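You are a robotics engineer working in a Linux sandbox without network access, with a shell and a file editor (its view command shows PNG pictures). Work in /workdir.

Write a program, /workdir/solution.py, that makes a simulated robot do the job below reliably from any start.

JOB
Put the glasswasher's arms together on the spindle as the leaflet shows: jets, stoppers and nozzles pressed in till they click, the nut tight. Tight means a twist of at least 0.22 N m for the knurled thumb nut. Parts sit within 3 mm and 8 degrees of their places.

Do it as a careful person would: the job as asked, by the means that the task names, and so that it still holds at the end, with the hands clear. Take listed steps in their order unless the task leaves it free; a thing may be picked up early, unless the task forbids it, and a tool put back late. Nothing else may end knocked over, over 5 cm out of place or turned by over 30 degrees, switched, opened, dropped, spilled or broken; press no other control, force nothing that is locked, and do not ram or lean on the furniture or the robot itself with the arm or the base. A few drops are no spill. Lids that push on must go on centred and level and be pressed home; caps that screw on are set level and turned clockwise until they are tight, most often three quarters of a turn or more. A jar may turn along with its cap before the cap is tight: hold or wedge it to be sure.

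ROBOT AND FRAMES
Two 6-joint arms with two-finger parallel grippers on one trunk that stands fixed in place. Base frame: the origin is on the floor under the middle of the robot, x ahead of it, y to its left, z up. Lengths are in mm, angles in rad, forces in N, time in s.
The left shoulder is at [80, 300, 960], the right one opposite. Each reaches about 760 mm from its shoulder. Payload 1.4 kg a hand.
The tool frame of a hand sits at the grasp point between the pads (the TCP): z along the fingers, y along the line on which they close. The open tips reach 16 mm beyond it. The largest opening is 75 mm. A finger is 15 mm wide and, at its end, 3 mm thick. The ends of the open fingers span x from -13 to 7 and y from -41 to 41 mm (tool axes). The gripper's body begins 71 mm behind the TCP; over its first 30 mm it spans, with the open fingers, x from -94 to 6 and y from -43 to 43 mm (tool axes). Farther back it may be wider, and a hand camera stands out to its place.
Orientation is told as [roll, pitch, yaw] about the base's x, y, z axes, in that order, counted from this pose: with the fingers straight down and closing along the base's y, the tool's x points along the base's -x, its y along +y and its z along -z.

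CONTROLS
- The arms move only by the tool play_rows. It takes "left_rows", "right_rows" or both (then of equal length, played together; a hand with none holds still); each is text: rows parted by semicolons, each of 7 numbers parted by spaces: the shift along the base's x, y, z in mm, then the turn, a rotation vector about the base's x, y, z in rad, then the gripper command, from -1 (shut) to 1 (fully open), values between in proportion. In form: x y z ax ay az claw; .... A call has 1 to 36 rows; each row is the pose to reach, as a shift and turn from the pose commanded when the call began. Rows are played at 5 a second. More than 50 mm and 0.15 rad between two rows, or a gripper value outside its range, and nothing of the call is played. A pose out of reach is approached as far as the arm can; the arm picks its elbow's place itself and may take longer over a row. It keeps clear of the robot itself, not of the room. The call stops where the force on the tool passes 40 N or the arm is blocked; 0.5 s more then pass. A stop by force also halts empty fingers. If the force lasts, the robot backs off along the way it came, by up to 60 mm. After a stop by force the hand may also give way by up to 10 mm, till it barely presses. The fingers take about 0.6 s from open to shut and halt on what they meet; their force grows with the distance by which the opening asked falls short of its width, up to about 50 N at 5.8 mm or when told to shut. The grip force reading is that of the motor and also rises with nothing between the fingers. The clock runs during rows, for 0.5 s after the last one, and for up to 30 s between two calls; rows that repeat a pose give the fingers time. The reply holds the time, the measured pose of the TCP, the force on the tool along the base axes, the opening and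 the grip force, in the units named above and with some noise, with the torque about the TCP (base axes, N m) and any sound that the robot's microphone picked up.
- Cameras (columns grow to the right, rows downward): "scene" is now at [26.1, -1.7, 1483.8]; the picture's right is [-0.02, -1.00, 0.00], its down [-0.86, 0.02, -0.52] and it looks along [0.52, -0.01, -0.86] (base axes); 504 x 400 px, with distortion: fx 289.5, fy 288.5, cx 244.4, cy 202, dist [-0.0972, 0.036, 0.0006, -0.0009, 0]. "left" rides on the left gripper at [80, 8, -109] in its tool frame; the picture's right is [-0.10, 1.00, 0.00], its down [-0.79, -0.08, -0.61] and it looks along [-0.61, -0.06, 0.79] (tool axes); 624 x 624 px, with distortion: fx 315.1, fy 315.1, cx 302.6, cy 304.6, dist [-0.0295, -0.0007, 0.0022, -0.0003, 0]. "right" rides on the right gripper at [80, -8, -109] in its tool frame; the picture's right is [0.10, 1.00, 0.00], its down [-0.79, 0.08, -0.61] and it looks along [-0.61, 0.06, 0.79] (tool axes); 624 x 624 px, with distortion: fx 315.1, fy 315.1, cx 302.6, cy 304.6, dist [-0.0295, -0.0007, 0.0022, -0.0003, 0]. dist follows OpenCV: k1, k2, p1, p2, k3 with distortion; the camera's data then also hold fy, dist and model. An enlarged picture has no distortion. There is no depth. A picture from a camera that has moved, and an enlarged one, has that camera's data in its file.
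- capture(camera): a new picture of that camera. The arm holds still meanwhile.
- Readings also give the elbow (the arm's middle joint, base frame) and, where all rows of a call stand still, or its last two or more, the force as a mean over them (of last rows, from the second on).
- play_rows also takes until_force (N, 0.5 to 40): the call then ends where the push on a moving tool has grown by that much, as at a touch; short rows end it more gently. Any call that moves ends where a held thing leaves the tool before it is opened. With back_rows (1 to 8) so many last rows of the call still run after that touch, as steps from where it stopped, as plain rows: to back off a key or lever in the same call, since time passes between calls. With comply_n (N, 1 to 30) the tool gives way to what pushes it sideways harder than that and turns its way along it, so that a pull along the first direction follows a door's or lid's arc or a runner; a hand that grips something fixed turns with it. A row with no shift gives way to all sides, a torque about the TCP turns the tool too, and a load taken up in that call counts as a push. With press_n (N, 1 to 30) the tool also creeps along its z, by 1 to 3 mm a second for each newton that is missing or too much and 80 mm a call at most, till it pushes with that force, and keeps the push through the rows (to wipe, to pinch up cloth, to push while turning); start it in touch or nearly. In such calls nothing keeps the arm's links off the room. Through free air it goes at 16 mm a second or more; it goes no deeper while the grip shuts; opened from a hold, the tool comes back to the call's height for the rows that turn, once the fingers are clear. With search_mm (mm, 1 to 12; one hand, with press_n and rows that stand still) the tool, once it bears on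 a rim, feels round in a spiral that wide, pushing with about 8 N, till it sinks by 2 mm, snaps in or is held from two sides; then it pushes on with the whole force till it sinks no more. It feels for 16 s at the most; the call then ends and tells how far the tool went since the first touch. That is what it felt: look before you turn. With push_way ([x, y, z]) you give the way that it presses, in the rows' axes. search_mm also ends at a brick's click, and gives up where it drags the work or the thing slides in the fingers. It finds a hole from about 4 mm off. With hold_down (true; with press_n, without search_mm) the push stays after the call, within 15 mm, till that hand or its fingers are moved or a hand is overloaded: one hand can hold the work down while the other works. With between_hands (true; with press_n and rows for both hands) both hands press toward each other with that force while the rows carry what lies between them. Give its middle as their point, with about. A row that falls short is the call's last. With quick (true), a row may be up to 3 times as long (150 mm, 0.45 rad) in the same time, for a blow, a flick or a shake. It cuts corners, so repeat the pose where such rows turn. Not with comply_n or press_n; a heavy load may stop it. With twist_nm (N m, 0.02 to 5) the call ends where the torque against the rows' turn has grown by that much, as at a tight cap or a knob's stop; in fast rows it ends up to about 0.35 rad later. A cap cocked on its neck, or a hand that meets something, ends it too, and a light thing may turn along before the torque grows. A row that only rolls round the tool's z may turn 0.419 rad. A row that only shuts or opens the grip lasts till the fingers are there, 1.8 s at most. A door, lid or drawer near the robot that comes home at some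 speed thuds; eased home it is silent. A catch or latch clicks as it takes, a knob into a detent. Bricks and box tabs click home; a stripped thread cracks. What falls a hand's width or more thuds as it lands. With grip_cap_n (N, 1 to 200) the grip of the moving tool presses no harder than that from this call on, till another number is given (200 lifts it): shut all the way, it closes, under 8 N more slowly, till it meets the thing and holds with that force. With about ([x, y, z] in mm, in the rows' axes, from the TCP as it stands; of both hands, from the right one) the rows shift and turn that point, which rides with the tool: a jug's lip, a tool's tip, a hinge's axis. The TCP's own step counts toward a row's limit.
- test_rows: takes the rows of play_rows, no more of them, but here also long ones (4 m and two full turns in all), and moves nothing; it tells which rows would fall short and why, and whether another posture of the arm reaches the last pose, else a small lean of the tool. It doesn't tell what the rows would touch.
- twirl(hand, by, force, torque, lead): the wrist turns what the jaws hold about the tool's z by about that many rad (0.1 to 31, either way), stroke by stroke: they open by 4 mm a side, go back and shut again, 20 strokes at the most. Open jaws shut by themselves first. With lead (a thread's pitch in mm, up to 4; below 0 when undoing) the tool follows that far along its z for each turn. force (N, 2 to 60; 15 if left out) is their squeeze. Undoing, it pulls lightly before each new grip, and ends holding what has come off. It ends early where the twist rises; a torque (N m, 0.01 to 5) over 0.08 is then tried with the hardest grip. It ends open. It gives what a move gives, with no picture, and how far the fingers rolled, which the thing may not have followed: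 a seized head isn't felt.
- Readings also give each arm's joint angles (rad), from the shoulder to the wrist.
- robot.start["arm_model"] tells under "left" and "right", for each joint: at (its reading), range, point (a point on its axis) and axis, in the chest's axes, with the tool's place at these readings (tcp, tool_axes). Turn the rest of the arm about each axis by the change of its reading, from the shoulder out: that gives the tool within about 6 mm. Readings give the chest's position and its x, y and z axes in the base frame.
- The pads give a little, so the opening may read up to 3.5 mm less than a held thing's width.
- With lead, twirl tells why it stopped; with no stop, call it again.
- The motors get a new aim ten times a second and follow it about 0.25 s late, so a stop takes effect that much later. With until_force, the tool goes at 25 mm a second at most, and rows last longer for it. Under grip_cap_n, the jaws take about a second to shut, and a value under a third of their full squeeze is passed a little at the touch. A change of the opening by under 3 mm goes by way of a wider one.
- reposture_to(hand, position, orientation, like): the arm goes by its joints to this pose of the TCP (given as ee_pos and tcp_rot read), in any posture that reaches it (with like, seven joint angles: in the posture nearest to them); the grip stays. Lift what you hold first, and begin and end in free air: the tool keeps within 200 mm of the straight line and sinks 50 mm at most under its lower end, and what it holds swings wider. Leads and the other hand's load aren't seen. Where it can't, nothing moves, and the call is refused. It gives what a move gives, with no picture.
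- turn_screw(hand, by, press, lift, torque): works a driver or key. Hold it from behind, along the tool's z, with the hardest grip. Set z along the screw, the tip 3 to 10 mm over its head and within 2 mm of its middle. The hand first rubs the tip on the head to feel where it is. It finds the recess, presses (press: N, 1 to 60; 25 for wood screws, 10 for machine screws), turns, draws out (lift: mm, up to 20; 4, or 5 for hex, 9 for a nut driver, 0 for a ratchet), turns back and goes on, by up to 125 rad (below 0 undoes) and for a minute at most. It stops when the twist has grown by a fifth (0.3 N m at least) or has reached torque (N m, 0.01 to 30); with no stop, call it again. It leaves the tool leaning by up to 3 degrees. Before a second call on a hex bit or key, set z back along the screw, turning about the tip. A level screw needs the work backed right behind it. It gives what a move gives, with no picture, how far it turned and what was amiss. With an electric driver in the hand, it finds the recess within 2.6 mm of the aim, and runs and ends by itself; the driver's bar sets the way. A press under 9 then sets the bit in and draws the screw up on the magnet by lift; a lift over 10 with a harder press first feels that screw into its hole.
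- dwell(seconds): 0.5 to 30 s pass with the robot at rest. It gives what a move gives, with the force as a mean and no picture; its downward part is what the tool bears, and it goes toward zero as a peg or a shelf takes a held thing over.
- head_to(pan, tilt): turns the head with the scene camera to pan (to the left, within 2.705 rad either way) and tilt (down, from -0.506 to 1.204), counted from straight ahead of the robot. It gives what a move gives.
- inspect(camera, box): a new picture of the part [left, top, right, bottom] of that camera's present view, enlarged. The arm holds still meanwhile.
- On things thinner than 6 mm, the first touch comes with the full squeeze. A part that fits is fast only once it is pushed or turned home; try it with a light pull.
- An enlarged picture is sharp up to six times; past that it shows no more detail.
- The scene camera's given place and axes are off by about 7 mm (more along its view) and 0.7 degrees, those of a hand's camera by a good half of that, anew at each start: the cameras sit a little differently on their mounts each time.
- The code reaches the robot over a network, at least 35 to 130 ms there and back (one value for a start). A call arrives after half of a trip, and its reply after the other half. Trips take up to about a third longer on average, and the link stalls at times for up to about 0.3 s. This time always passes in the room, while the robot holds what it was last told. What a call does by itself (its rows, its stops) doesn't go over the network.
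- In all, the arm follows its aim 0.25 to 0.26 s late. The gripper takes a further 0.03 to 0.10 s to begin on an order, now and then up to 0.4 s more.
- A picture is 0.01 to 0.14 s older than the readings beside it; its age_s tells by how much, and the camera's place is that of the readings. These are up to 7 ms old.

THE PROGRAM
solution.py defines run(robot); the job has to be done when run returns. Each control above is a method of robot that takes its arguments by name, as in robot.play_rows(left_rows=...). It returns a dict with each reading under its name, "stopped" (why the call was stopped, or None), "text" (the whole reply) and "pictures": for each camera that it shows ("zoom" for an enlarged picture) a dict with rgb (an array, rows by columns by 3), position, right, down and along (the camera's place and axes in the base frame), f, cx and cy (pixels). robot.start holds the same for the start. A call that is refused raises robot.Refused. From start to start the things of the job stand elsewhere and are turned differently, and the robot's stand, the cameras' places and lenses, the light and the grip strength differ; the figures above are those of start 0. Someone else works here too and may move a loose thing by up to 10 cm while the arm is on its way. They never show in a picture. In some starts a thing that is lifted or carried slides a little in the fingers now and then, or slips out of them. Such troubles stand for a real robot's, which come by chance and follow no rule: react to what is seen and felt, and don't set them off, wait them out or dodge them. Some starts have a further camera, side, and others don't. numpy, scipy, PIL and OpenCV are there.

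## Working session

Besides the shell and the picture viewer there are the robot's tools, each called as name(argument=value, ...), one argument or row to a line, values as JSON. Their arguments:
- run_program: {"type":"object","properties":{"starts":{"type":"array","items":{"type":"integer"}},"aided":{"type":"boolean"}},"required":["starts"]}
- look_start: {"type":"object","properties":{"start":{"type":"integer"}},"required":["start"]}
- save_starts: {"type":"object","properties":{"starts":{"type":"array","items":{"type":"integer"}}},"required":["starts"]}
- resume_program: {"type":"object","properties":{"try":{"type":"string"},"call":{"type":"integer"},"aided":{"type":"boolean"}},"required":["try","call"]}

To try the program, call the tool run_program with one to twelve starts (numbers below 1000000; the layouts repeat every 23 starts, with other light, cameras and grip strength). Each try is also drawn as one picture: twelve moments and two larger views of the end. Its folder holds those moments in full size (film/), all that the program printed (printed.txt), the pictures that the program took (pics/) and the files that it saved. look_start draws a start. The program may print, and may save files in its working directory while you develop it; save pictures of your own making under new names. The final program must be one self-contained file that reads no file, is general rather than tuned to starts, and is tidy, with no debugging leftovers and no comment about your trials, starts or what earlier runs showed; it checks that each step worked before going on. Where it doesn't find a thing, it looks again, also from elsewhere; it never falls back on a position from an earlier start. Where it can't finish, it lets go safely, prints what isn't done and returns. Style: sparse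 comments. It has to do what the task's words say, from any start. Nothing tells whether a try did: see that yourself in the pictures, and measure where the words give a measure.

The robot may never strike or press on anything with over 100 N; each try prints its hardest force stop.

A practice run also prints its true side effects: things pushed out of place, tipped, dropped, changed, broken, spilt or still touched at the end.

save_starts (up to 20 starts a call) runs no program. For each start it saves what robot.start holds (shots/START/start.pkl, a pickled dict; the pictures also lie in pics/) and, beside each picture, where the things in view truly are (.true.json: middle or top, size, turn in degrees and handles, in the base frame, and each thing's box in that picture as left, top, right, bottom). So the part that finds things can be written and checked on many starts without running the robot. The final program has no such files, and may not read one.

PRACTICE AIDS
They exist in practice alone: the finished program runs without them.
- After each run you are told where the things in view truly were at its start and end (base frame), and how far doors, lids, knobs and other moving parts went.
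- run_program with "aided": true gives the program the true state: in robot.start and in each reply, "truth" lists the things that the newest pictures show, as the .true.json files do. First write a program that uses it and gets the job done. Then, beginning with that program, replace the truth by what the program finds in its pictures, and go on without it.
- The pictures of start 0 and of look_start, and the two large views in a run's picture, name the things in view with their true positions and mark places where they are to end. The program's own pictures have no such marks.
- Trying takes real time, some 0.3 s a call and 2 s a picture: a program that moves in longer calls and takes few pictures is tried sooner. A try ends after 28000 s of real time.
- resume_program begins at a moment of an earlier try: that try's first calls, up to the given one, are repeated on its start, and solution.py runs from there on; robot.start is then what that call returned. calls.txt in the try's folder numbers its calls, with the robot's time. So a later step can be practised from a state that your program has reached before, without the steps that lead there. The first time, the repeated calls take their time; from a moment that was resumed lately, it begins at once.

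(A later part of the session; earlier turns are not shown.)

```bash
cd /workdir; cat src/k_plans.py
```

```text
PAD = np.array([(6, 16), (-7, 16), (-18, 1), (-28, -10.5), (6, -10.5)])
HEADINGS = np.arange(-180, 180, 15) * DEG


def pad_point(lean, depth):
    """The point of the tool that lies amid the pads, at a depth above their lowest corner."""
    ahead, up = vec(-np.cos(lean), np.sin(lean)), vec(-np.sin(lean), -np.cos(lean))
    heights = PAD @ up - (PAD @ up).min() - depth
    cuts = [a + (b - a) * p / (p - q)
            for a, b, p, q in zip(PAD, np.roll(PAD, -1, 0), heights, np.roll(heights, -1)) if p * q < 0]
    middle, corner = np.mean(cuts, 0), PAD[heights.argmin()]
    off = (middle - corner) @ ahead
    if abs(lean) > 20 * DEG:
        middle = middle - ahead * (off - np.clip(off, -4, 4))
    return vec(middle[0], 0, middle[1])


def sites(kind, pose):
    """Where a thing can be gripped: point, depth of the fingertips below it, width, headings, cost."""
    low, high = kind.waist
    if not kind.round and not abs(pose[2, 2]) > .7:
        hub = kind.solids[1]
        yield apply(pose, hub.centre) + (hub.high[1] - 9) * UP, 6, hub.high[2], yaw_of(pose) + vec(0, np.pi), 0.
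    elif not kind.round:
        along = yaw_of(pose) + vec(0, np.pi)
        width, hub = 2 * kind.solids[0].high[1], kind.solids[1].high[1]
        height, depth = (11, 7.5) if pose[2, 2] > 0 else (kind.solids[0].low[2] + 6.5, 4)
        for x in (hub + 13, 66, 100)[:3 if kind is WASH else 2]:
            for side in (-1, 1):
                yield apply(pose, [side * x, 0, height]), depth, width, along, kind.weight * x / 65
        for askew in np.unique(np.outer((-1, 1), (0, 7, 12, 17, 24, 33, 42))) * DEG:
            yield apply(pose, [0, 0, height + 1]), depth + 1, 2 * hub, along + askew, .8 + askew ** 2
            if kind is WASH and .2 < abs(askew) < .5 and pose[2, 2] > 0:
                yield apply(pose, [0, 0, 16]), 5.5, 2 * hub, along + askew, 1.2 + askew ** 2
    elif abs(pose[2, 2]) < .7:
        along, depth = np.arctan2(pose[1, 2], pose[0, 2]) + vec(0, np.pi), min(kind.radius - 1.8, 6)
        for shift in (0, 2, 3.5):
            yield apply(pose, [0, 0, (low + high) / 2 + shift]), depth, 2 * kind.radius, along, shift / 5
        yield apply(pose, kind.centre), depth, kind.height, along + np.pi / 2, 1.
    else:
        ends = sorted(apply(pose, [(0, 0, low), (0, 0, high)]), key=lambda point: point[2])
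        depth = min(high - low - 5, 8)
        yield ends[1] + (3.3 + (high - low) // 20 * 4) * unit(ends[0] - ends[1]), depth, 2 * kind.radius, HEADINGS, 0.


def towing_sites(kind, pose):
    for ring in kind.solids[2:]:
        yield apply(pose, ring.centre + 1.2 * UP), 2.8, 2 * ring.high[1], HEADINGS, abs(ring.centre[0]) / 100


def squeezed(kind, hold, site):
    """How a thing that lies thus between the pads sits once they have shut on a point of it."""
    hold = hold.copy()
    point, axis = apply(hold, site), hold[:3, 2]
    hold[:3, :3] = tip_onto(axis, unit(axis * ([0, 1, 0] if abs(axis[1]) > .7 else [1, 0, 1]))) @ hold[:3, :3]
    return moved(hold, point * [1, 0, 1] - apply(hold, site))


class Grasp:
    def __init__(self, hand, thing, pose, tool, pinch, width, cost):
        self.hand, self.thing, self.pose = hand, thing, pose
        self.tool, self.pinch, self.width, self.cost = tool, pinch, width, cost
        self.site = apply(inverse(pose) @ tool, pinch)
        self.hold = squeezed(thing.kind, inverse(tool) @ pose, self.site)
        self.opening = self.lift = None


class Goal:
    """Where a thing is to go. It comes down from rise above there and may be let go up to drop above there."""

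    play = 3.5  # how far each finger opens to let go
    retreat = 0.  # how far the fingers then draw back before they rise
    spare = 0.  # how much reach the arm needs beyond it
    leans = (-np.pi, np.pi)

    def __init__(self, kind, poses, rise=30., drop=0.):
        self.kind, self.poses, self.rise, self.drop = kind, poses, rise, drop

    def tools(self, hold):
        """The tool's poses that would put the held thing there, each with a cost of its own."""
        tools = [pose @ inverse(hold) for pose in self.poses]
        if self.kind.round:
            centre, tool = self.poses[0][:3, 3], tools[0]
            headings = HEADINGS - np.arctan2(-tool[0, 1], tool[1, 1]) if abs(tool[2, 1]) < .5 else []
            tools = [level(centre, heading) @ level(-centre) @ tool for heading in headings]
        return [(0., tool) for tool in tools]


class Insertion(Goal):
    """A seat, which the fingers must come at fairly steeply."""

    spare, leans = 10., (-15 * DEG, 56 * DEG)


class Stopover(Goal):
    """A free place on the table. A round part may be set down there a little aslant."""

    play = 7.

    def tools(self, hold):
        if not self.kind.round:
            return super().tools(hold)
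        rest, tools = self.poses[0], []
        upright = rest[2, 2] > .7
        for lean in np.arange(-40, 53, 3) * DEG:
            axis = tool_axes(0, lean) @ hold[:3, 2]
            slant = (np.arccos(np.clip(axis[2], -1, 1)) - tilt_of(rest)) / DEG / (8 if upright else 25)
            if abs(slant) < 1:
                for heading in HEADINGS if upright else [np.angle(complex(*rest[:2, 2]) / complex(*axis[:2]))]:
                    tool = frame(tool_axes(heading, lean))
                    shift = apply(rest, self.kind.centre) - apply(tool @ hold, self.kind.centre)
                    shift[2] = TABLE - (self.kind.skin @ (tool @ hold)[2, :3]).min() - (tool @ hold)[2, 3]
                    tools.append((3 * slant ** 2, moved(tool, shift)))
        return tools


class Rollover(Goal):
    """A free place where an arm is set down on edge, so that it tips on by a quarter turn."""

    play, retreat = 2.5, 30.


def posture_cost(hand, tool):
    """How awkward a pose is for the arm; None if it is plainly out of reach."""
    q = hand.chain.angles(frame(tool[:3, :3], tool[:3, 3] - hand.chain.errors[:3]))
    if q is None or (room := hand.chain.room(q)) < -.15:
        return None
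    lean = np.arccos(np.clip(-tool[2, 2], -1, 1))
    return (lean / .6) ** 2 * .5 + .3 * q[5] ** 2 + 5 * (max(lean - .8, 0) + max(.3 - room, 0) + max(.9 - q[2], 0))


def hidden(hand, scene, tool, point):
    """Whether something stands between a hand's camera and a point."""
    eye = hand.camera_at(tool).eye
    return scene.clearance(np.linspace(eye, point + 22 * unit(eye - point), 30), within=5.) < 2


class Planner:
    """Chooses the hand, the grip and the way of putting down. A bold one also tries crooked grips and tight spots."""

    LEANS = vec(0, 12, 22, 30, 38, 45, 49, 52, -12, -22) * DEG
    BACKWARD = vec(-33, -28) * DEG

    def __init__(self, hands, scene, shunned=(), bold=False):
        self.hands, self.scene, self.shunned, self.bold = hands, scene, shunned, bold
        self.known_grasps, self.known_costs, self.known_puts = {}, {}, {}

    def grasps(self, thing, where=sites):
        """The grasps of a thing that seem within reach, the easiest first."""
        if (thing, where) not in self.known_grasps:
            self.known_grasps[thing, where] = sorted(self.all_grasps(thing, where), key=lambda grasp: grasp.cost)
        return self.known_grasps[thing, where]

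    def all_grasps(self, thing, where):
        kind = thing.kind
        leans = self.LEANS if thing.upright else np.r_[self.LEANS, self.BACKWARD]
        rolls, offsets, swivels = [0], [0], [0]
        if self.bold and kind.round and abs(thing.pose[2, 2]) > .7:
            rolls, offsets = (-24, -12, 0, 12, 24), (-3, 0, 3)
        elif self.bold and kind.round:
            rolls, swivels = (-16, 0, 16), (-28, -14, 0, 14, 28)
        for pose in [thing.pose] + [flipped(kind, thing.pose)] * (kind is SLEEVE and not thing.upright):
            for (point, depth, width, headings, cost), lean, offset in product(where(kind, pose), leans, offsets):
                pinch = pad_point(lean, depth) + offset * vec(-np.cos(lean), 0, np.sin(lean))
                for hand, heading, swivel, roll in product(self.hands, headings, swivels, rolls):
                    axes = tool_axes(heading + swivel * DEG, lean, roll * DEG)
                    tool = frame(axes, point - axes @ pinch)
                    if (awkward := posture_cost(hand, tool)) is not None:
                        failed = sum(norm(off[:3]) < 12 and norm(off[3:]) < .4
                                     for off in (gap(tool, other) for other in self.shunned))
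                        extra = awkward + 2 * failed + (abs(roll) + abs(swivel)) / 40 + abs(offset) / 6
                        yield Grasp(hand, thing, pose, tool, pinch, width, cost + extra)

    def tightness(self, grasp):
        """The cost of a grasp's tight spots, or None if it cannot be had."""
        if grasp not in self.known_costs:
            self.known_costs[grasp] = self.check_grasp(grasp)
        return self.known_costs[grasp]

    def check_grasp(self, grasp):
        """Also fills in how far the fingers open and from where they come."""
        hand, tool, kind = grasp.hand, grasp.tool, grasp.thing.kind
        others = self.scene.without(grasp.thing)
        least = -.7 if self.bold else .7
        if hand.clearance(others, tool, grasp.width + 6) < least or (q := hand.chain.reach(tool)) is None:
            return None
        for play in (7, 4.5, 3):
            grasp.opening = grasp.width + 2 * play
            room = hand.clearance(others, tool, grasp.opening, q)
            if room > (1.4 if play > 3 else least):
                break
        else:
            return None
        if hand.clearance(Scene([grasp.thing]), tool, grasp.opening, table=False) < .3:
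            return None
        if not kind.round:
            points, ways, _ = gripper_skin()
            shut = apply(inverse(grasp.hold), points + grasp.width * ways)
            beside = [solid for solid in kind.solids[:2] if 2 * solid.high[1] != grasp.width]
            if any(solid.distance(shut).min() < 1.5 for solid in beside):
                return None
        for way in (UP, unit(UP - tool[:3, 2]), -tool[:3, 2], unit(UP * .3 - tool[:3, 2] * [1, 1, 0])):
            grasp.lift = 4 * UP + 36 * way
            poses = [moved(tool, grasp.lift * share) for share in (1, .3, .6)]
            if hand.chain.reach(poses[0]) is None:
                continue
            rooms = [hand.clearance(others, pose, grasp.opening) for pose in poses]
            dragged = min(others.clearance(apply(pose @ grasp.hold, kind.skin)) for pose in poses)
            if min(rooms) > min(room, 2) - .3 and dragged > -1:
                blind = hidden(hand, others, poses[0], apply(tool, [0, 0, 10]))
                cramped = max(1.8 - room, 0) * (1 + 2 * self.bold) + max(8 - rooms[0], 0) / 4
                return (7 - play) / 4 + cramped + 1.5 * blind + .3 * (way is not UP)
        return None

    def check_put(self, hand, thing, hold, width, tool, goal):
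        """The cost of putting down with this pose of the tool, and the height of letting go; or None."""
        key = (hand.side, goal, *(tool[:3] * [50, 50, 50, 2]).round().ravel())
        if key not in self.known_puts:
            self.known_puts[key] = None
            others = self.scene.without(thing)
            lowest, tightest = None, 15.
            for height in np.linspace(goal.rise, 0, int(goal.rise / 9) + 1):
                pose = moved(tool, height * UP)
                q = hand.chain.reach(pose)
                room = -1 if q is None else hand.clearance(others, pose, width + 2 * goal.play, q)
                if room < (.4 if height == 0 else 1.5) - .8 * self.bold:
                    break
                lowest, tightest = height, min(tightest, room + 5 * (height == 0))
            if lowest is not None and lowest <= goal.drop and hand.has_spare(tool, goal.spare / (1 + 2 * self.bold)):
                above = moved(tool, max(goal.rise - 15, 0) * UP)
                blind = hidden(hand, others, above, (above @ hold)[:3, 3])
                falling = lowest / 25 + 2 * (lowest > 0 and not thing.kind.round)
                self.known_puts[key] = falling + max(6 - tightest, 0) / 3 + 2 * blind, lowest
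        return self.known_puts[key]

    def put(self, hand, thing, hold, width, goal, bound=np.inf):
        """The best (cost, pose of the tool at the goal, height of letting go), or None."""
        low, high = goal.leans + self.bold * vec(-7, 7) * DEG
        options = [(cost + awkward, tool) for cost, tool in goal.tools(hold)
                   if low <= lean_of(tool) <= high and (awkward := posture_cost(hand, tool)) is not None]
        best = None
        for cost, tool in sorted(options, key=lambda option: option[0]):
            if cost >= bound:
                break
            checked = self.check_put(hand, thing, hold, width, tool, goal)
            if checked and cost + checked[0] < bound:
                bound = cost + checked[0]
                best = bound, tool, checked[1]
        return best

    def move(self, things, goal, bound=np.inf):
        """The best (cost, grasp) that takes one of the things to the goal, or anywhere if there is none; or None."""
        best, puts = None, {}
        for grasp in sorted((grasp for thing in things for grasp in self.grasps(thing)), key=lambda grasp: grasp.cost):
            if grasp.cost >= bound:
                break
            if self.known_costs.get(grasp, 0) is None:
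                continue
            shape = grasp.hold[:3] * [50, 50, 50, 2]
            key = (grasp.hand.side, *shape[:, 2 * grasp.thing.kind.round:].round().ravel())
            if key not in puts:
                puts[key] = self.put(grasp.hand, grasp.thing, grasp.hold, grasp.width, goal, bound - grasp.cost) if goal else [0.]
            if puts[key] is None or grasp.cost + puts[key][0] >= bound or self.tightness(grasp) is None:
                continue
            if (cost := grasp.cost + self.tightness(grasp) + puts[key][0]) < bound:
                bound, best = cost, (cost, grasp)
        return best

    def onward(self, thing, pose, goal):
        """What move would tell if the thing lay at another pose."""
        there = Thing(thing.kind, pose)
        return Planner(self.hands, self.scene.without(thing).plus(there)).move([there], goal)

    def stopovers(self, thing, spots, way="upright"):
        """Places to set a thing down, spread over the roomiest of these spots."""
        kind, others = thing.kind, self.scene.without(thing)
        rooms = np.min([other.distance(spots + height * UP, 110.) for other in others.things for height in (6, 45)], 0)
        radial = np.min([norm((spots - hand.chain.shoulder)[:, :2]) for hand in self.hands], 0)
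        merits = rooms - np.maximum(radial - 400, 0) / 4 - np.abs(spots[:, 1]) / 12
        merits[(rooms < min(kind.radius + 18, 40)) | (spots[:, 0] < (0 if kind.round else 350))] = -np.inf
        while merits.max() > -np.inf:
            spot = spots[merits.argmax()]
            merits[norm(spots - spot) < 55] = -np.inf
            if not kind.round:
                rolls = {"upright": [0], "lying": [110, -110] if thing.pose[2, 2] < -.7 else [28, -28]}[way]
                for yaw in vec(0, 25, -25, 50, -50, 75, -75, 90) * DEG:
                    if others.clearance(apply(level(spot, yaw), kind.skin), table=False) > 10:
                        poses = [resting(kind, spot, yaw + end, roll=roll * DEG) for end in (0, np.pi) for roll in rolls]
                        yield (Stopover if way == "upright" else Rollover)(kind, poses)
            elif way == "upright":
                yield Stopover(kind, [level(spot)])
            else:
                for yaw in vec(0, 180, 40, -40, 140, -140, 90, -90) * DEG:
                    yield Stopover(kind, [resting(kind, spot, yaw, np.pi / 2)])

    def relay(self, thing, goal, spots, future):
        """The best (cost, grasp, stopover) that brings a thing nearer to its goal; or None.

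        The stopover stays clear of what the future scene holds. A part may be laid down there for the sake
        of a steeper grasp, or so that it can be stood up next time. An overturned arm is rolled on.
        """
        if self.move([thing], None) is None:
            return None
        kind, later = thing.kind, Planner(self.hands, future)
        if kind.round:
            ways = [("upright", True, 14), ("lying", True, 32)] + [("lying", False, 32)] * (not thing.upright)
        else:
            ways = [("upright", True, 40)] if thing.pose[2, 2] > .7 else [("lying", False, 60)]
        for way, direct, count in ways:
            found = []
            for stopover in islice((later if kind.round else self).stopovers(thing, spots, way), count):
                if first := self.move([thing], stopover):
                    rest = stopover.poses[0]
                    spot = np.r_[apply(rest, kind.centre)[:2], TABLE]
                    if direct:
                        second = (self if goal else later).onward(thing, rest, goal)
                    else:
                        second = self.onward(thing, rest, Stopover(kind, [level(spot)])) if kind.round else [0.]
                    if second:
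                        found.append((first[0] + second[0], first[1], stopover))
                if len(found) == 4:
                    break
            if found:
                return min(found, key=lambda option: option[0])
        return None

    def tow(self, thing, goal):
        """A grasp on a socket, and the change of place that draws a far arm to where it can be lifted; or None."""
        others = self.scene.without(thing)
        grasps = (grasp for grasp in self.grasps(thing, towing_sites) if self.tightness(grasp) is not None)
        for grasp in islice(grasps, 6):
            site = apply(grasp.tool, grasp.pinch)
            ways = sorted(product((40, 70, 110), (0, .7, -.7), (0, .3, -.3, .6, -.6)), key=lambda w: w[0] + 150 * abs(w[2]))
            for length, aside, yaw in ways:
                shift = length * turn(aside * UP) @ grasp.hand.inward(site)
                changes = [level(site + share * shift, share * yaw) @ level(-site) for share in np.linspace(1, .1, 10)]
                if all(grasp.hand.chain.reach(change @ grasp.tool) is not None
                       and others.clearance(apply(change @ thing.pose, thing.kind.skin), table=False) > 8
                       and grasp.hand.clearance(others, change @ grasp.tool, grasp.opening) > 4 for change in changes):
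                    if self.onward(thing, changes[0] @ thing.pose, goal):
                        return grasp, changes[::-1]
        return None

    def touches(self, thing, rolls=(0,)):
        """Each hand, pose and fingertip point with which the shut fingers seem to reach a part's top, the easiest first."""
        top, options = thing.top, []
        for hand, heading, lean, roll in product(self.hands, HEADINGS, self.LEANS, rolls):
            axes, tip = tool_axes(heading, lean, roll * DEG), pad_point(lean, .3) - [0, 2.8 * np.sign(roll), 0]
            tool = frame(axes, top - axes @ tip)
            if (awkward := posture_cost(hand, tool)) is not None:
                change = gap(tool, hand.pose)
                options.append((awkward + abs(roll) / 30 + (norm(change[:3]) > 100) + norm(change[3:]) / 2, hand, tool, tip))
        return [option[1:] for option in sorted(options, key=lambda option: option[0])]

    def press(self, thing):
        """The hand, pose and fingertip point with which to press on a plug."""
        others = self.scene.without(thing)
        for hand, tool, tip in self.touches(thing):
            if (hand.has_spare(tool, Insertion.spare) and hand.fits(others, [tool, moved(tool, 20 * UP)], 0, 2)
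                    and not hidden(hand, others, tool, thing.middle)):
                return hand, tool, tip
        raise Trouble("no room to press on it")

    def drag(self, thing):
        """The hand, pose and fingertip point with which to draw a part out of a nook, and its shift; or None."""
        others, skin = self.scene.without(thing), apply(thing.pose, thing.kind.skin)
        touches = [(hand, tool, tip) for hand, tool, tip in self.touches(thing, (0, 25, -25, 40, -40, 50, -50, 60, -60))
                   if hand.fits(others, [moved(tool, -2 * UP)], 0, 0)]

        def merit(shift):
            place = thing.middle + shift
            remoteness = min(norm(place - hand.chain.shoulder) for hand in self.hands)
            room = others.clearance(place[None] + 20 * UP, within=40., table=False)
            return 100 * bool(self.onward(thing, moved(thing.pose, shift), None)) + room - remoteness / 2

        shifts = [shift for shift in circle(35, 0, count=12)
                  if all(others.clearance(skin + share * shift + UP) > -1 for share in (1, .66, .33))]
        for shift, margin in product(sorted(shifts, key=merit, reverse=True)[:4], (5, 3, 1.5, 0)):
            for hand, tool, tip in touches:
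                steps = (-2 * UP, shift - 3 * UP, shift / 2 - 3 * UP, 20 * UP, shift + 20 * UP)
                if hand.fits(others, [moved(tool, step) for step in steps], 0, margin):
                    return hand, tool, tip, shift
        return None

    def blockers(self, things, goal):
        """Loose parts that stand in the way of moving one of the things, the nearest first."""
        loose = [other for other in self.scene.loose() if other not in things]
        bare = Planner(self.hands, self.scene.without(*loose))
        plan = bare.move(things, goal) or bare.move(things, None)
        if plan is None:
            return []
        grasp = plan[1]
        tools = [grasp.tool, moved(grasp.tool, grasp.lift / 2)]
        if goal and (put := bare.put(grasp.hand, grasp.thing, grasp.hold, grasp.width, goal)):
            tools.append(moved(put[1], put[2] * UP))
        rooms = [min(grasp.hand.clearance(Scene([other]), tool, grasp.opening, table=False) for tool in tools)
                 for other in loose]
        return [loose[k] for k in np.argsort(rooms) if rooms[k] < 3]
```

```bash
cd /workdir; cat src/m_handling.py
```

```text
class Handling(Watch):
    """Picks things up and puts them down."""

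    def __init__(self, robot):
        super().__init__(robot)
        self.shunned = []  # poses of the tool at grasps that have come to nothing
        self.alarms = []  # where a close-up has missed a part; if it is found there again, it is just hard to see
        self.origin = None  # where the held thing was taken from

    def planner(self, bold=False):
        return Planner(self.hands, self.scene, self.shunned, bold)

    def close_up(self, hand, kind, point):
        return hand.zoom(point, kind.radius + 14 if kind.round else 70)

    def sight(self, picture, thing, point):
        """A close-up of a point of a thing, with all that may hide it there."""
        held = [(hand.held.kind.solids, hand.pose @ hand.hold) for hand in self.hands if hand.held not in (None, thing)]
        picture = copy(picture)
        picture.blocked = covered(picture, held, int(picture.f / 220))
        ray, radius = np.linspace(picture.eye, point, 60), 35 if thing.kind.round else 100
        near = [other for other in self.scene.without(thing, self.active.held).things
                if other.distance(ray, radius + 1).min() < radius]
        return picture, [(gripper(picture.opening)[:-2], picture.tool)] + [(o.kind.solids, o.pose) for o in near]

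    def measure(self, hand, thing, point):
        """Looks closely at a thing; tells whether it is still about where it was, or None if it is hidden."""
        kind = thing.kind
        view = self.sight(self.close_up(hand, kind, point), thing, point)
        if len(outline(view[0], kind.solids, thing.pose, view[1])[0]) < 35:
            note("measure", thing, "hidden")  #dev
            show("hidden", view[0], (kind.solids, thing.pose))  #dev
            return None
        pose, share = close_fit(view, kind.solids, thing.pose, slack(kind, thing.pose, 1.2), kind.centre)
        guesses = [(thing.pose, slack(kind, thing.pose, 5) * (1, 1, 1, 1, 1, 2))]
        if kind.stem:
            guesses.insert(0, (flipped(kind, thing.pose), slack(kind, flipped(kind, thing.pose), 1.2)))
        for start, spread in guesses:
            if share < (.7 if kind.round else .55) and not thing.fitted:
                other = close_fit(view, kind.solids, start, spread, kind.centre)
                note("  other", share, other[1])  #dev
                if other[1] > max(share + .1, .55):
                    pose, share = other
        there = share > .55 or share > .3 and (filling([view], kind, pose) > .4 if kind.round else share > .4)
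        note("measure", thing, share, gap(pose, thing.pose)[:3], gap(pose, thing.pose)[3:] / DEG, there)  #dev
        show("measure", view[0], (kind.solids, pose), text=f"{share:.2f}")  #dev
        if there:
            thing.pose = pose
        return bool(there)

    def measure_hold(self, hand, picture=None):
        """Finds how the held thing sits in the fingers; tells whether it has slid or swivelled."""
        thing, kind = hand.held, hand.held.kind
        picture = picture or self.close_up(hand, kind, apply(hand.pose, hand.pinch))
        tool, pinch = picture.tool, apply(inverse(hand.hold), hand.pinch)
        expected, view = tool @ hand.hold, self.sight(picture, thing, apply(tool, hand.pinch))
        across = unit(np.cross(tool[:3, 1], UP))
        axes = np.kron(np.eye(2), np.c_[across, tool[:3, 1], np.cross(across, tool[:3, 1])])
        pose, share = close_fit(view, kind.solids, expected, axes * vec(.8, .4, 1.6, .02, .08, .02), pinch, 2.)
        if share < .62:
            spread = axes * vec(2, .4, 3, .2 if kind.round else .03, .15, .08)
            wider = close_fit(view, kind.solids, expected, spread, pinch, 2.)
            note("  wider", share, wider[1])  #dev
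            if wider[1] > share + .08:
                pose, share = wider
        change = gap(pose @ frame(position=pinch), expected @ frame(position=pinch))
        note("hold", kind.name, share, change[:3], change[3:] / DEG)  #dev
        show("hold", picture, (kind.solids, pose), text=f"{share:.2f}")  #dev
        if share < .3:
            return False
        hand.take(thing, inverse(tool) @ pose, hand.pinch, hand.width)
        return norm(change[:3]) > 3 or norm(change[3:]) > 4 * DEG

    def look_at(self, thing, skip=0):
        """Takes a hand to where its camera has a clear view of a thing; further such places differ in heading."""
        others, options, headings = self.scene.without(thing), [], []
        for hand, heading, lean, back in product(self.hands, HEADINGS, vec(0, 20, 35) * DEG, (0, 50)):
            tool = frame(tool_axes(heading, lean), thing.middle + turn(heading * UP) @ [-back, 0, 60])
            if (awkward := posture_cost(hand, tool)) is not None:
                options.append((awkward + (hand is not self.active) + back / 200, hand, heading, tool))
        for _, hand, heading, tool in sorted(options, key=lambda option: option[0]):
            q = hand.chain.reach(tool)
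            if (q is None or any(abs(wrap(heading - other)) < .6 for other in headings)
                    or hand.clearance(self.scene, tool, 75, q) < 8 or hidden(hand, others, tool, thing.middle)):
                continue
            headings.append(heading)
            if len(headings) > skip:
                self.take_turn(hand)
                if hand.opening < 70 and hand.chain.reach(moved(tool, 40 * UP)) is not None:
                    hand.travel(self.scene, moved(tool, 40 * UP))
                hand.set_opening(75)
                hand.travel(self.scene, tool)
                return hand
        return None

    def shows_there(self, thing, within):
        """Whether a look from here, or else from two other sides, shows a thing that near its pose."""
        pose = thing.pose
        for skip in (None, 0, 1):
            hand = self.active if skip is None else self.look_at(thing, skip)
            if hand and self.measure(hand, thing, thing.middle) and norm(gap(thing.pose, pose)[:3]) < within:
                return True
            thing.pose = pose
        return False

    def grip(self, grasp):
        hand, thing = grasp.hand, grasp.thing
        note("grip", hand.side, thing, grasp.tool, "open", grasp.opening, "lift", grasp.lift)  #dev
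        self.take_turn(hand)
        hand.set_opening(grasp.opening)
        hand.travel(self.scene, moved(grasp.tool, grasp.lift))
        thing.pose, hand.width, site = grasp.pose, grasp.width, apply(grasp.tool, grasp.pinch)
        self.shunned.append(grasp.tool)
        if self.measure(hand, thing, site) is False and all(norm(thing.middle - place) > 4 for place in self.alarms):
            self.alarms.append(thing.middle)
            raise Missing(thing)
        change = thing.pose @ inverse(grasp.pose)
        shift, swivel = apply(change, site) - site, turn_of(change[:3, :3])
        if norm(shift) > 5 or norm(swivel) > 15 * DEG:
            raise Trouble("it lies otherwise")
        tool = level(site + shift, swivel[2]) @ level(-site) @ grasp.tool
        for share in (.55, .2, 0):
            hand.nudge(moved(tool, share * grasp.lift), grasp.pinch, 8.)
            note("  stage", share, apply(hand.pose, grasp.pinch) - apply(moved(tool, share * grasp.lift), grasp.pinch))  #dev
        miss = hand.settle_at(tool, grasp.pinch, 1.3)
        note("  at grasp", miss, gap(hand.pose, tool)[3:] / DEG)  #dev
        self.measure(hand, thing, site)
        if norm(miss) > 3.5 or norm(apply(thing.pose @ inverse(grasp.pose), site) - site - shift) > 4:
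            raise Trouble("it is not amid the pads")
        hand.set_opening(0)
        note("  closed", hand.opening, hand.reply[hand.side + "_finger_force"], "width", grasp.width)  #dev
        if not grasp.width - 4.5 < hand.opening < grasp.width + 2:
            raise Missing(thing)
        hand.take(thing, squeezed(thing.kind, inverse(hand.pose) @ thing.pose, grasp.site), grasp.pinch, grasp.width)
        self.origin = Goal(thing.kind, [thing.pose], drop=10.)

    def pick(self, grasp):
        self.grip(grasp)
        hand = grasp.hand
        hand.weight, start, heard = grasp.thing.kind.weight, hand.pose, len(hand.clicks)
        hand.follow(hand.line(moved(start, 4 * UP)) + hand.line(moved(start, grasp.lift), moved(start, 4 * UP)), 12.)
        del hand.clicks[heard:]  # a plug that is drawn out of a socket may pop
        self.measure_hold(hand)
        return hand

    def carry(self, hand, goal):
        """Brings the held thing over its goal; tells the pose it is to have there and how high it is let go."""
        for _ in range(3):
            plans = (self.planner(bold).put(hand, hand.held, hand.hold, hand.width, goal) for bold in (False, True))
            if (plan := next(filter(None, plans), None)) is None:
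                break
            _, tool, drop = plan
            pose = tool @ hand.hold
            note("carry", tool, "drop", drop)  #dev
            hand.travel(self.scene, moved(tool, goal.rise * UP))
            if not self.measure_hold(hand):
                return pose, drop
        raise Trouble("no way to put it down")

    def lower(self, hand, pose, height, step=4., **options):
        """Takes the held thing to a height over a pose; tells how far above that it stays."""
        tool = moved(pose @ inverse(hand.hold), height * UP)
        if hand.follow(hand.line(tool)[:-1] + [hand.near_angles(tool, hand.spot)], step, **options):
            raise Trouble("stopped on the way")
        note("  lower", height, hand.foot - pose[:3, 3], gap(hand.pose @ hand.hold, pose)[3:] / DEG, "F", hand.force)  #dev
        return hand.foot[2] - pose[2, 3] - height

    def let_go(self, hand, play, rise, rests=True, retreat=0.):
        if rests and hand.weight:
            hand.weight = 0.
            hand.relax()
        hand.release()
        hand.set_opening(hand.width + 2 * play)
        if retreat:
            hand.glide(moved(hand.pose, -retreat * hand.pose[:3, 2]), 6.)
        hand.rise(rise)

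    def set_down(self, hand, goal):
        thing = hand.held
        pose, drop = self.carry(hand, goal)
        self.lower(hand, pose, drop + 8, 8.)
        for depth in (1.5, 5):
            if self.lower(hand, pose, drop - depth, free=False) > depth - 1 and not drop:
                break
        self.let_go(hand, goal.play, goal.rise - drop, not drop, goal.retreat)
        thing.pose = goal.poses[0] if thing.kind.round else pose
        if goal.retreat or self.measure(hand, thing, apply(pose @ inverse(hand.hold), hand.pinch)) is False:
            raise Missing(thing)

    def put_away(self, hand):
        """Sets the held thing down on a free spot, or else back where it was."""
        planner, thing = self.planner(), hand.held
        goals = [*islice(planner.stopovers(thing, self.spots), 20), self.origin,
                 *islice(planner.stopovers(thing, self.spots, "lying"), 30 * thing.kind.round)]
        for goal in goals:
            if planner.put(hand, thing, hand.hold, hand.width, goal):
                return self.set_down(hand, goal)
        self.drop_gently(hand)

    def drop_gently(self, hand):
        """Lets go just over a free spot, however the thing is held."""
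        thing, others = hand.held, self.scene.without(hand.held)
        axes = [level((0, 0, 0), yaw) @ frame(hand.pose[:3, :3]) for yaw in sorted(HEADINGS, key=abs)]
        for goal, tool in product(islice(self.planner().stopovers(thing, self.spots), 12), axes):
            points = apply(tool @ hand.hold, thing.kind.skin)
            tool = moved(tool, goal.poses[0][:3, 3] - np.r_[points.mean(0)[:2], points[:, 2].min() - 3])
            tool = moved(tool, max(3 - hand.clearance(Scene([]), tool, hand.width + 14), 0) * UP)
            if (q := hand.chain.reach(tool)) is not None and hand.room_at(others, q) > 1.5:
                hand.travel(self.scene, tool)
                self.let_go(hand, 7, 30, False)
                raise Missing(thing)
        raise Trouble("nowhere to put it down")

    def tow(self, grasp, changes):
        hand, thing = grasp.hand, grasp.thing
        self.grip(grasp)
        start, before = hand.pose, thing.pose
        hand.follow([hand.line(change @ start, change @ start)[-1] for change in changes], 12., free=False)
        after = hand.pose @ hand.hold
        self.let_go(hand, 7, 40)
        thing.pose = level(np.r_[after[:2, 3], before[2, 3]], yaw_of(after))
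        if not self.shows_there(thing, 5):
            raise Missing(thing)

    def poise(self, hand, pose, mouth):
        """Comes down to just over a pose's mouth, along the way in which the shoulder swings."""
        slant = hand.swing(pose[:3, 3] + mouth * UP)[:, 1]
        for height in (14, 7):
            self.lower(hand, moved(pose, height * (slant / slant[2] - UP)), mouth + height, 6.)

    def touch(self, thing, hand, tool, tip):
        """Sets the shut fingertips on a part's top; tells the tool's pose there."""
        self.take_turn(hand)
        hand.set_opening(0)
        hand.travel(self.scene, moved(tool, 20 * UP))
        hand.hold, hand.spot, hand.clicks = frame(position=tip), tip, []
        self.poise(hand, tool @ hand.hold, 0.)
        if self.measure(hand, thing, thing.middle) is False:
            raise Missing(thing)
        hand.line_up(tip, thing.top, .8)
        hand.swing_by(tip, thing.top[2] - 2 - hand.foot[2], free=False)
        note("  touched", hand.foot - thing.top, hand.force)  #dev
        return moved(tool, thing.top - apply(tool, tip))

    def drag(self, thing):
        """Draws a small part to where it can be gripped, if there is a way, and has it sought anew."""
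        if plan := thing.kind.round and self.planner().drag(thing):
            hand, tool, tip, shift = plan
            note("drag", hand.side, thing, tool, shift)  #dev
            tool = self.touch(thing, hand, tool, tip)
            hand.push(tool, 2.5)
            hand.glide(moved(tool, shift), 4., free=False, push=2.5)
            note("  dragged", hand.foot - thing.top, hand.force)  #dev
            hand.relax()
            hand.rise(20)
            raise Missing(thing)
```

```bash
cd /workdir; cat src/n_job.py
```

```text
class Seat:
    """A place in the assembly. A plug's host is the arm that it goes into."""

    def __init__(self, kind, pose, host=STAND):
        self.kind, self.pose, self.host = kind, pose, host
        self.thing, self.clicked, self.done = None, False, False
        rise = SPINDLE_TOP + 19 - pose[2, 3] + TABLE if host is STAND else 30.
        poses = [pose] if kind.round else [pose, pose @ level((0, 0, 0), np.pi)]
        self.goal = Insertion(kind, poses, rise, 30. * (host is STAND and kind is not NUT))

    def receive(self, thing, pose):
        self.thing, self.clicked, thing.fitted, thing.pose = thing, False, True, pose


def leaflet_steps(stand):
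    """The seats of each step, in the leaflet's order."""
    def stacked(kind, height, yaw=0):
        return [Seat(kind, stand @ level(height * UP, yaw * DEG))]

    def plugs(kind, arm, first):
        return [Seat(kind, arm[0].pose @ level((x, 0, z - kind.stem)), arm[0].kind)
                for x, z in arm[0].kind.sockets[first:first + kind.count]]

    wash, rinse = stacked(WASH, 31.5, 90), stacked(RINSE, 83.5)
    return [stacked(BUSH, 19.5), wash, plugs(BLUE, wash, 0) + plugs(YELLOW, wash, 4), plugs(STOPPER, wash, 6),
            stacked(SLEEVE, 53.5), rinse, stacked(BUSH, 101.5), stacked(NUT, 113.5), plugs(NOZZLE, rinse, 0)]


class Fitting(Handling):
    """Threads rings and arms on the spindle, presses plugs in and screws the nut down."""

    PITCH = 1.5
    THREAD_START = 9.5  # how far over its seat the nut meets the thread
    PLUG_LEAD = 1.2  # a held plug lies that much farther from the camera than it looks
    TRIALS = [(0, 0), (0, 0), (-1.2, 0), (1.2, 0), (0, 1), (0, -1), (-2.4, 0), (2.4, 0)]  # aims: forth and aside

    def aim(self, hand, host, solids, point):
        """Looks at the held thing and a point of its host together.

        Tells how far off this camera sees that point, and whether the thing has moved in the fingers.
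        """
        kind = hand.held.kind
        top = apply(hand.pose @ hand.hold, kind.height * UP)
        picture = hand.zoom((point + top) / 2, norm(top - point) / 2 + 12 if kind.round else 70)
        slid = self.measure_hold(hand, picture)
        seen, share = close_fit(self.sight(picture, host, point), solids, host.pose, vec(1, 1, .7, .002, .002, .004),
                                apply(inverse(host.pose), point), 4. if host.kind is STAND else 1.5)
        shift = apply(seen @ inverse(host.pose), point) - point
        note("aim", share, shift)  #dev
        show("aim", picture, (solids, seen), (kind.solids, picture.tool @ hand.hold), text=f"{share:.2f}")  #dev
        return shift * (share > .3), slid

    def twist(self, hand, pose, angle, force):
        """Turns the held thing from a pose about the upright, bearing down, as far as there is room; tells that angle."""
        others, path, turned = self.scene.without(hand.held), [], 0.
        for part in np.linspace(0, angle, int(abs(angle) / .15) + 2)[1:]:
            tool = moved(pose, rotation=part * UP) @ inverse(hand.hold)
            q = hand.chain.reach(tool, 0.)
            if q is None or hand.clearance(others, tool, hand.opening, q) < .5:
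                break
            path, turned = path + [q], part
        if path:
            hand.follow(path, 45., free=False, push=force)
        note("  twist", turned / DEG, hand.foot - pose[:3, 3], "F", hand.force)  #dev
        return turned

    def entries(self, hand, seat):
        """Gets the held thing's foot past the mouth of its seat, and anew if asked again.

        Yields the seat's pose as the hand finds it, and the height of letting go.
        """
        kind, host = seat.kind, self.scene.of(seat.host)[0]
        pose, drop = self.carry(hand, seat.goal)
        if kind.stem:
            ring = copy(min(host.kind.solids, key=lambda solid: norm(apply(host.pose, solid.centre) - pose[:3, 3])))
            ring.colour = ""
            mouth, solids = kind.stem, [ring]
        else:
            mouth, solids = apply(host.pose, SPINDLE_TOP * UP)[2] - pose[2, 3], STAND.solids[3:5]
        point, shift = pose[:3, 3] + mouth * UP, np.zeros(3)
        ahead = unit(np.cross(hand.pose[:3, 1], UP))
        for forth, aside in self.TRIALS:
            self.poise(hand, moved(pose, shift), mouth)
            shift, slid = self.aim(hand, host, solids, point)
            if slid:
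                continue
            trial = forth * ahead + aside * np.cross(UP, ahead)
            shift += trial - self.PLUG_LEAD * ahead if kind.stem else 2 * trial
            truth(self, hand, seat, shift)  #dev
            target = point + shift + .4 * hand.inward(point)  # the wrist yields outward at a touch
            sunk, turned = moved(pose, target - point + (mouth - 5) * UP), 0.
            hand.line_up(hand.spot, target - UP, .8 if kind.stem or kind is NUT else 1.2)
            hand.swing_by(hand.spot, target[2] - 6 - hand.foot[2], free=False)
            note("  swung", forth, aside, hand.foot - point - shift, "F", hand.force)  #dev
            for means in ("nudge", "push", "twist", None):
                if hand.clicked or target[2] - hand.foot[2] > (2 if kind.stem and not means else 3.5):
                    note("  entered", kind.name, hand.side, hand.pose, forth, aside, means, hand.foot - point - shift)  #dev
                    yield moved(pose, shift, turned * UP), drop
                    break
                if means == "twist" and kind.round:
                    turned = self.twist(hand, sunk, -30 * DEG, 3.)
                elif means:
                    hand.push(sunk @ inverse(hand.hold), (5 if means == "nudge" else 14) / hand.give())
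                    note("  pushed", means, hand.foot - point - shift, "F", hand.force)  #dev
            self.aim(hand, host, solids, point)  #dev
            hand.relax()
            hand.rise(max(target[2] + 7 - hand.foot[2], 5))
        raise Trouble("it does not go in")

    def thread_on(self, hand, seat):
        """Lowers a ring or an arm's hub down the spindle."""
        thing = hand.held
        pose, drop = next(self.entries(hand, seat))
        if hand.foot[2] > pose[2, 3] + drop + 25:
            self.lower(hand, pose, drop + 15, 10., free=False)
        for swivel in vec(-1, 1, -2, 2, 0) * (10 if seat.kind.round else 1.5) * DEG:
            if self.lower(hand, pose, drop - 2, free=False) < 4.5:
                break
            if not swivel:
                raise Trouble("it does not go down")
            if not self.measure_hold(hand):
                self.twist(hand, moved(pose, (hand.foot[2] - pose[2, 3] - 3) * UP), swivel, 2.)
        self.let_go(hand, seat.goal.play, seat.goal.rise - drop - 8, not drop)
        seat.receive(thing, seat.pose)

    def push_till_click(self, hand, tool):
        for force in (5, 9, 14):
            if not hand.clicked:
                hand.push(tool, force)
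                note("  push", force, hand.foot - apply(tool, hand.spot), hand.force)  #dev

    def plug_in(self, hand, seat):
        thing = hand.held
        for pose, _ in self.entries(hand, seat):
            self.push_till_click(hand, pose @ inverse(hand.hold))
            if hand.clicked or hand.foot[2] < pose[2, 3] + .5:
                break
        hand.relax()
        place = np.r_[hand.foot[:2], seat.pose[2, 3]]
        self.let_go(hand, seat.goal.play, seat.goal.rise)
        seat.receive(thing, level(place))
        seat.clicked = hand.clicked

    def protrusion(self, hand, seat):
        """How far a close-up shows a plug above its seat, measured against its arm; None if it shows too little."""
        kind, host, point = seat.kind, self.scene.of(seat.host)[0], apply(seat.pose, seat.kind.stem * UP)
        picture = hand.zoom(point, 34)
        seen, arm_share = close_fit(self.sight(picture, host, point), host.kind.solids, host.pose,
                                    vec(1, 1, .7, .002, .002, .004), apply(inverse(host.pose), point))
        home, view = seen @ inverse(host.pose) @ seat.pose, self.sight(picture, seat.thing, point)
        fits = [fit_pose([view], kind.solids, moved(home, height * UP), vec(.2, .2, 1, .01, .01, .001), (1.5, .8, .6),
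                         kind.centre) for height in (0, 2)]
        pose, share, _ = max(fits, key=lambda fit: fit[1])
        note("protrusion", kind.name, arm_share, share, gap(pose, home)[:3], "clicked", seat.clicked)  #dev
        show("proud", picture, (host.kind.solids, seen), (kind.solids, pose), text=f"{gap(pose, home)[2]:.2f}")  #dev
        truth(self, hand, seat)  #dev
        return gap(pose, home)[2] if min(arm_share, share) > .4 else None

    def press_on(self, seat):
        """Presses on a plug's top with the shut fingertips."""
        hand, tool, tip = self.planner().press(seat.thing)
        note("press on", hand.side, tool)  #dev
        self.push_till_click(hand, moved(self.touch(seat.thing, hand, tool, tip), -1.5 * UP))
        hand.relax()
        hand.rise(25)
        seat.clicked = hand.clicked if hand.clicks else seat.clicked

    def secure(self, seat):
        """Presses on a plug until it has clicked and does not stand proud. A silent one must look home after two presses."""
        for presses in range(4):
            height = self.protrusion(self.active, seat)
            if (presses or height is None or height < 1.4) if seat.clicked else (presses > 1 and height is not None and height < 1):
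                seat.thing.pose, seat.done = seat.pose, True
                return
            if presses < 3:
                self.press_on(seat)
        seat.thing.fitted, seat.thing = False, None
        raise Trouble("it does not click")

    def start_nut(self, hand, seat):
        thing = hand.held
        pose, _ = next(self.entries(hand, seat))
        pose = moved(pose, self.THREAD_START * UP)
        hand.push(pose @ inverse(hand.hold), 3.)
        turned = self.twist(hand, pose, -60 * DEG, 3.)
        hand.weight = 0.
        hand.relax()
        self.let_go(hand, 8, 0)
        seat.receive(thing, moved(seat.pose, (self.THREAD_START + turned / 2 / np.pi * self.PITCH) * UP))

    def nut_tool(self, foot, heading, lean):
        axes = tool_axes(heading, lean)
        return frame(axes, foot + 14 * UP - axes @ pad_point(lean, 8))

    def plan_strokes(self, seat):
        """The hand, lean, and first and last heading of the longest clockwise stroke, and a heading to come down at."""
        others, best = self.scene.without(seat.thing), (0,)
        for hand, lean in product(self.hands, vec(0, 12, 22, 30, 36, 42) * DEG):
            run = []
            for heading in np.arange(200, -201, -5) * DEG:
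                tools = [self.nut_tool(seat.pose[:3, 3] + height * UP, heading, lean) for height in (0, self.THREAD_START, 35)]
                low, high, above = (hand.chain.reach(tool, .06) for tool in tools)
                if low is None or high is None or high[2] < .62 or hand.clearance(others, tools[0], 56, low) < 3:
                    run = []
                    continue
                run = (run if run and np.abs(low - run[-1][1]).max() < .3 else [])[-34:] + [(heading, low, above)]
                inlets = [(q[2], inlet) for inlet, _, q in run if q is not None]
                merit = len(run) + 2 * (hand is self.active) - lean
                if inlets and merit > best[0]:
                    best = merit, hand, lean, run[0][0], heading, max(inlets)[1]
        if best[0] < 5:
            raise Trouble("no room to turn the nut")
        return best[1:]

    def circle_nut(self, hand, foot, lean, start, end):
        """Takes the open fingers round the nut from one heading to another."""
        headings = np.linspace(start, end, int(abs(end - start) / .2) + 2)[1:]
        hand.follow([hand.line(*[self.nut_tool(foot, heading, lean)] * 2)[-1] for heading in headings])

    def stroke(self, hand, axis, span, careful):
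        """Turns the gripped nut clockwise; tells by how much, and whether its twist has risen to tight."""
        start, turned, torques = hand.pose, 0., []
        for end in -np.linspace(0, span, int(span / (12 * DEG)) + 2 if careful else 2)[1:]:
            tools = [level(axis + angle / 2 / np.pi * self.PITCH * UP, angle) @ level(-axis) @ start
                     for angle in np.linspace(turned, end, int((turned - end) / .14) + 2)[1:]]
            path = [q for q in (hand.chain.reach(tool, -.03) for tool in tools) if q is not None]
            if not path or hand.follow(path, 45., free=False, push=2.):
                break
            turned = end
            torques.append(hand.torque[2])
            note("  stroke", end / DEG, "T", hand.torque, "F", hand.force, hand.opening)  #dev
            if torques[-1] > .48:
                return -turned, True
        return -turned, False

    def tighten(self, seat):
        nut, base = seat.thing, seat.pose[:3, 3]
        hand, lean, first, last, inlet = self.plan_strokes(seat)
        note("strokes", hand.side, lean / DEG, first / DEG, last / DEG, inlet / DEG)  #dev
        if hand is not self.active or hand.opening < 2 * NUT.radius + 8 or norm(hand.pose[:3, 3] - nut.middle) > 20:
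            self.active.rise(30)
        self.take_turn(hand)
        hand.set_opening(56)
        height, pinch, hand.width, total = nut.pose[2, 3] - base[2], pad_point(lean, 8), 2 * NUT.radius, 0.
        hand.travel(self.scene.without(nut) if norm(hand.pose[:3, 3] - nut.middle) < 20 else self.scene,
                    self.nut_tool(base + 35 * UP, inlet, lean))
        hand.settle_at(self.nut_tool(base + height * UP, inlet, lean), pinch, 2.5)
        heading = inlet
        while total < 14 * 2 * np.pi:
            self.circle_nut(hand, base + height * UP, lean, heading, first)
            hand.settle_at(self.nut_tool(base + height * UP, first, lean), pinch, 2.5)
            nut.pose = moved(seat.pose, height * UP)
            if self.measure(hand, nut, nut.middle) is False:
                raise Missing(nut)
            height = np.clip(height + .4 * (nut.pose[2, 3] - base[2] - height), 0, self.THREAD_START + 3)
            hand.set_opening(0)
            if not hand.width - 4.5 < hand.opening < hand.width + 2:
                raise Trouble("the nut is not between the fingers")
            turned, tight = self.stroke(hand, base, first - last, height < 3.4 + (first - last) / 2 / np.pi * self.PITCH)
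            height, total = max(height - turned / 2 / np.pi * self.PITCH, 0), total + max(turned, .5)
            note("stroke done", turned / DEG, "height", height, "turns", total / 2 / np.pi, tight)  #dev
            hand.relax()
            hand.set_opening(56)
            heading = first - turned
            if tight and height < 3:
                nut.pose, seat.done = seat.pose, True
                self.circle_nut(hand, base + height * UP, lean, heading, inlet)
                return hand.rise(30)
        raise Trouble("the nut does not get tight")


class Job(Fitting):
    def __init__(self, robot):
        super().__init__(robot)
        self.steps, self.deadlocks = [], 0

    @property
    def seats(self):
        return [seat for step in self.steps for seat in step]

    @property
    def due(self):
        """The number of the first step that is not done."""
        return next((k for k, step in enumerate(self.steps) if not all(seat.done for seat in step)), None)

    def future(self, last=None):
        """The scene with the seats filled, up to those of a step or all."""
        seats = [seat for step in self.steps[:last] for seat in step if not seat.thing]
        return self.scene.plus(*[Thing(seat.kind, seat.pose) for seat in seats])

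    def shift(self, thing, goal=None, bold=False):
        """Moves a thing to where it is in nobody's way and can go on to its goal; tells whether there was a way."""
        plan = self.planner(bold).relay(thing, goal, self.spots, self.future())
        note("relay", thing, plan and plan[2].poses[0], plan and plan[0])  #dev
        if plan:
            self.set_down(self.pick(plan[1]), plan[2])
        return bool(plan)

    def dislodge(self, thing, goal=None):
        """Gets a part out of a tight spot with a crooked grip, or else by dragging it; tells whether there was a way."""
        return self.shift(thing, goal, bold=True) or self.drag(thing)

    def rearrange(self, things, goal):
        """Makes a move possible that is not: by a stopover, by towing, or by clearing its way."""
        for thing in sorted(things, key=lambda thing: not thing.upright):
            if self.shift(thing, goal):
                return
            if not thing.kind.round and (plan := self.planner().tow(thing, goal)):
                return self.tow(*plan)
        if any(self.shift(other) for other in self.planner().blockers(things, goal)[:4]):
            return
        if not any(self.dislodge(thing, goal) for thing in things):
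            self.deadlocks += 1
            if self.deadlocks > 4:
                raise Hopeless(f"{things[0].kind.name}: no way to get at it")
            raise Missing(things[self.deadlocks % len(things)])

    def clear_way(self, arm, number):
        """Moves one part that this arm would cover or strike; tells whether there was one."""
        later = next((k for k, step in enumerate(self.steps) if k > number and not step[0].kind.round), None)
        future = self.future(later).without(*self.scene.loose(arm.kind))
        ghost = Thing(arm.kind, arm.pose)
        for thing in self.scene.without(*self.scene.of(arm.kind)).loose():
            points = apply(thing.pose, thing.kind.skin)
            nearness = ghost.distance(np.c_[points[:, :2], np.full(len(points), ghost.middle[2])], 150.).min()
            if nearness > 140:
                continue
            trapped = ghost.distance(points).min() < 4 or Planner(self.hands, future).move([thing], None) is None
            if trapped and (self.shift(thing) or self.dislodge(thing)):
                return True
        return False

    def finish(self, seat):
        """Sees to a thing that is at its seat but not yet known to be home."""
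        thing = seat.thing
        if seat.kind is NUT:
            return self.tighten(seat)
        if seat.kind.stem:
            if norm(self.active.pose[:3, 3] - thing.middle) > 70:
                self.look_at(thing)
            return self.secure(seat)
        if not self.shows_there(thing, 3):
            raise Missing(thing)
        thing.pose, seat.done = seat.pose, True

    def advance(self, number):
        """Does the next thing that a step needs."""
        seats = [seat for seat in self.steps[number] if not seat.done]
        for seat in seats:
            if seat.thing:
                return self.finish(seat)
        if not any(self.scene.loose(seat.kind) for seat in seats):
            self.search(lambda: any(self.scene.loose(seat.kind) for seat in seats))
        seats = [seat for seat in seats if self.scene.loose(seat.kind)]
        if not seats:
            raise Hopeless("a part is not to be found")
        if not seats[0].kind.round and self.clear_way(seats[0], number):
            return
        planner = self.planner()
        for seat in seats:
            things = self.scene.loose(seat.kind)
            stuck = [thing for thing in things if norm(thing.pose[:3, 3] - seat.pose[:3, 3]) < 12]
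            if plan := planner.move(stuck or things, seat.goal):
                note("== fit", seat.kind.name, seat.pose[:3, 3], plan[0])  #dev
                hand = self.pick(plan[1])
                if seat.kind.stem:
                    self.plug_in(hand, seat)
                elif seat.kind is NUT:
                    self.start_nut(hand, seat)
                else:
                    self.thread_on(hand, seat)
                return self.shunned.clear()
        self.rearrange(self.scene.loose(seats[0].kind), seats[0].goal)

    def withdraw(self):
        """Takes the hand up out of the work, opening it first if it is empty."""
        hand = self.active
        hand.relax()
        if not hand.held and hand.opening < hand.width + 6:
            hand.set_opening(hand.width + 7)
        threaded = norm((hand.foot - self.stand.middle)[:2]) < 25
        height = TABLE + SPINDLE_TOP + 25 if threaded else self.scene.ground(hand.foot[None])[0] + 60
        hand.rise(max(height - hand.foot[2], 20 * (hand.foot[2] < TABLE + SPINDLE_TOP)))

    def recover(self, trouble):
        note("!! recover", type(trouble).__name__, *trouble.args)  #dev
        if not isinstance(trouble, Missing):
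            self.withdraw()
            return self.put_away(self.active) if self.active.held else None
        thing = trouble.args[0]
        place = thing.middle
        self.scene.things = self.scene.without(thing).things
        for seat in self.seats:
            seat.thing = None if seat.thing is thing else seat.thing
        self.withdraw()
        for seat in self.steps[self.due]:
            if seat.kind is thing.kind and not seat.thing and norm((seat.pose[:3, 3] - place)[:2]) < 12:
                for height in (0, self.THREAD_START, self.THREAD_START / 2) if seat.kind is NUT else (0,):
                    probe = Thing(seat.kind, moved(seat.pose, height * UP))
                    probe.fitted = True
                    if self.shows_there(probe, 5):
                        self.scene.things.append(probe)
                        return seat.receive(probe, probe.pose)
        self.search(lambda: thing.kind not in self.lacking(), np.r_[place[:2], TABLE + 10])

    def heed_pops(self):
        """If a plug was heard to pop out that had not just snapped in, all plugs are to be checked again."""
        if any(min(accumulate(hand.clicks), default=0) < 0 for hand in self.hands):
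            note("!! stray pop")  #dev
            for seat in self.seats:
                seat.clicked, seat.done = False, seat.done and not seat.kind.stem
        for hand in self.hands:
            hand.clicks = []

    def assemble(self):
        if not self.steps:
            self.survey()
            stand = self.stand
            stand.pose = level(np.r_[apply(stand.pose, 40 * UP)[:2], TABLE], yaw_of(stand.pose))
            self.steps = leaflet_steps(stand.pose)
        tries, trouble = [16 + 5 * len(step) for step in self.steps], None
        while self.due is not None:
            tries[self.due] -= 1
            if tries[self.due] < 0:
                raise Hopeless(f"{self.steps[self.due][0].kind.name}: too many tries")
            try:
                keep("step", self)  #dev
                if trouble:
                    self.recover(trouble)
                else:
                    self.advance(self.due)
                trouble = None
            except Trouble as error:
                note("!! trouble", repr(error), traceback.format_exc().splitlines()[-4].strip())  #dev
                trouble = error
            self.heed_pops()

    def stand_back(self):
        """Puts down what is still held and takes both hands out of the way."""
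        for _ in range(3):
            try:
                if self.active.held:
                    self.withdraw()
                    self.put_away(self.active)
                for hand in (self.active, *self.hands):
                    self.park(hand)
                return
            except Trouble:
                if not self.active.held:
                    self.active.set_opening(75)
                self.active.rise(60)


def run(robot):
    job = Job(robot)
    try:
        job.assemble()
    except (Hopeless, Trouble) as reason:
        print("Stopped:", reason)
    job.stand_back()
    left = [seat.kind.name for seat in job.seats if not seat.done]
    print("Not fitted: " + (", ".join(left) or "any part") if left or not job.steps else "All parts are fitted and the nut is tight.")
```

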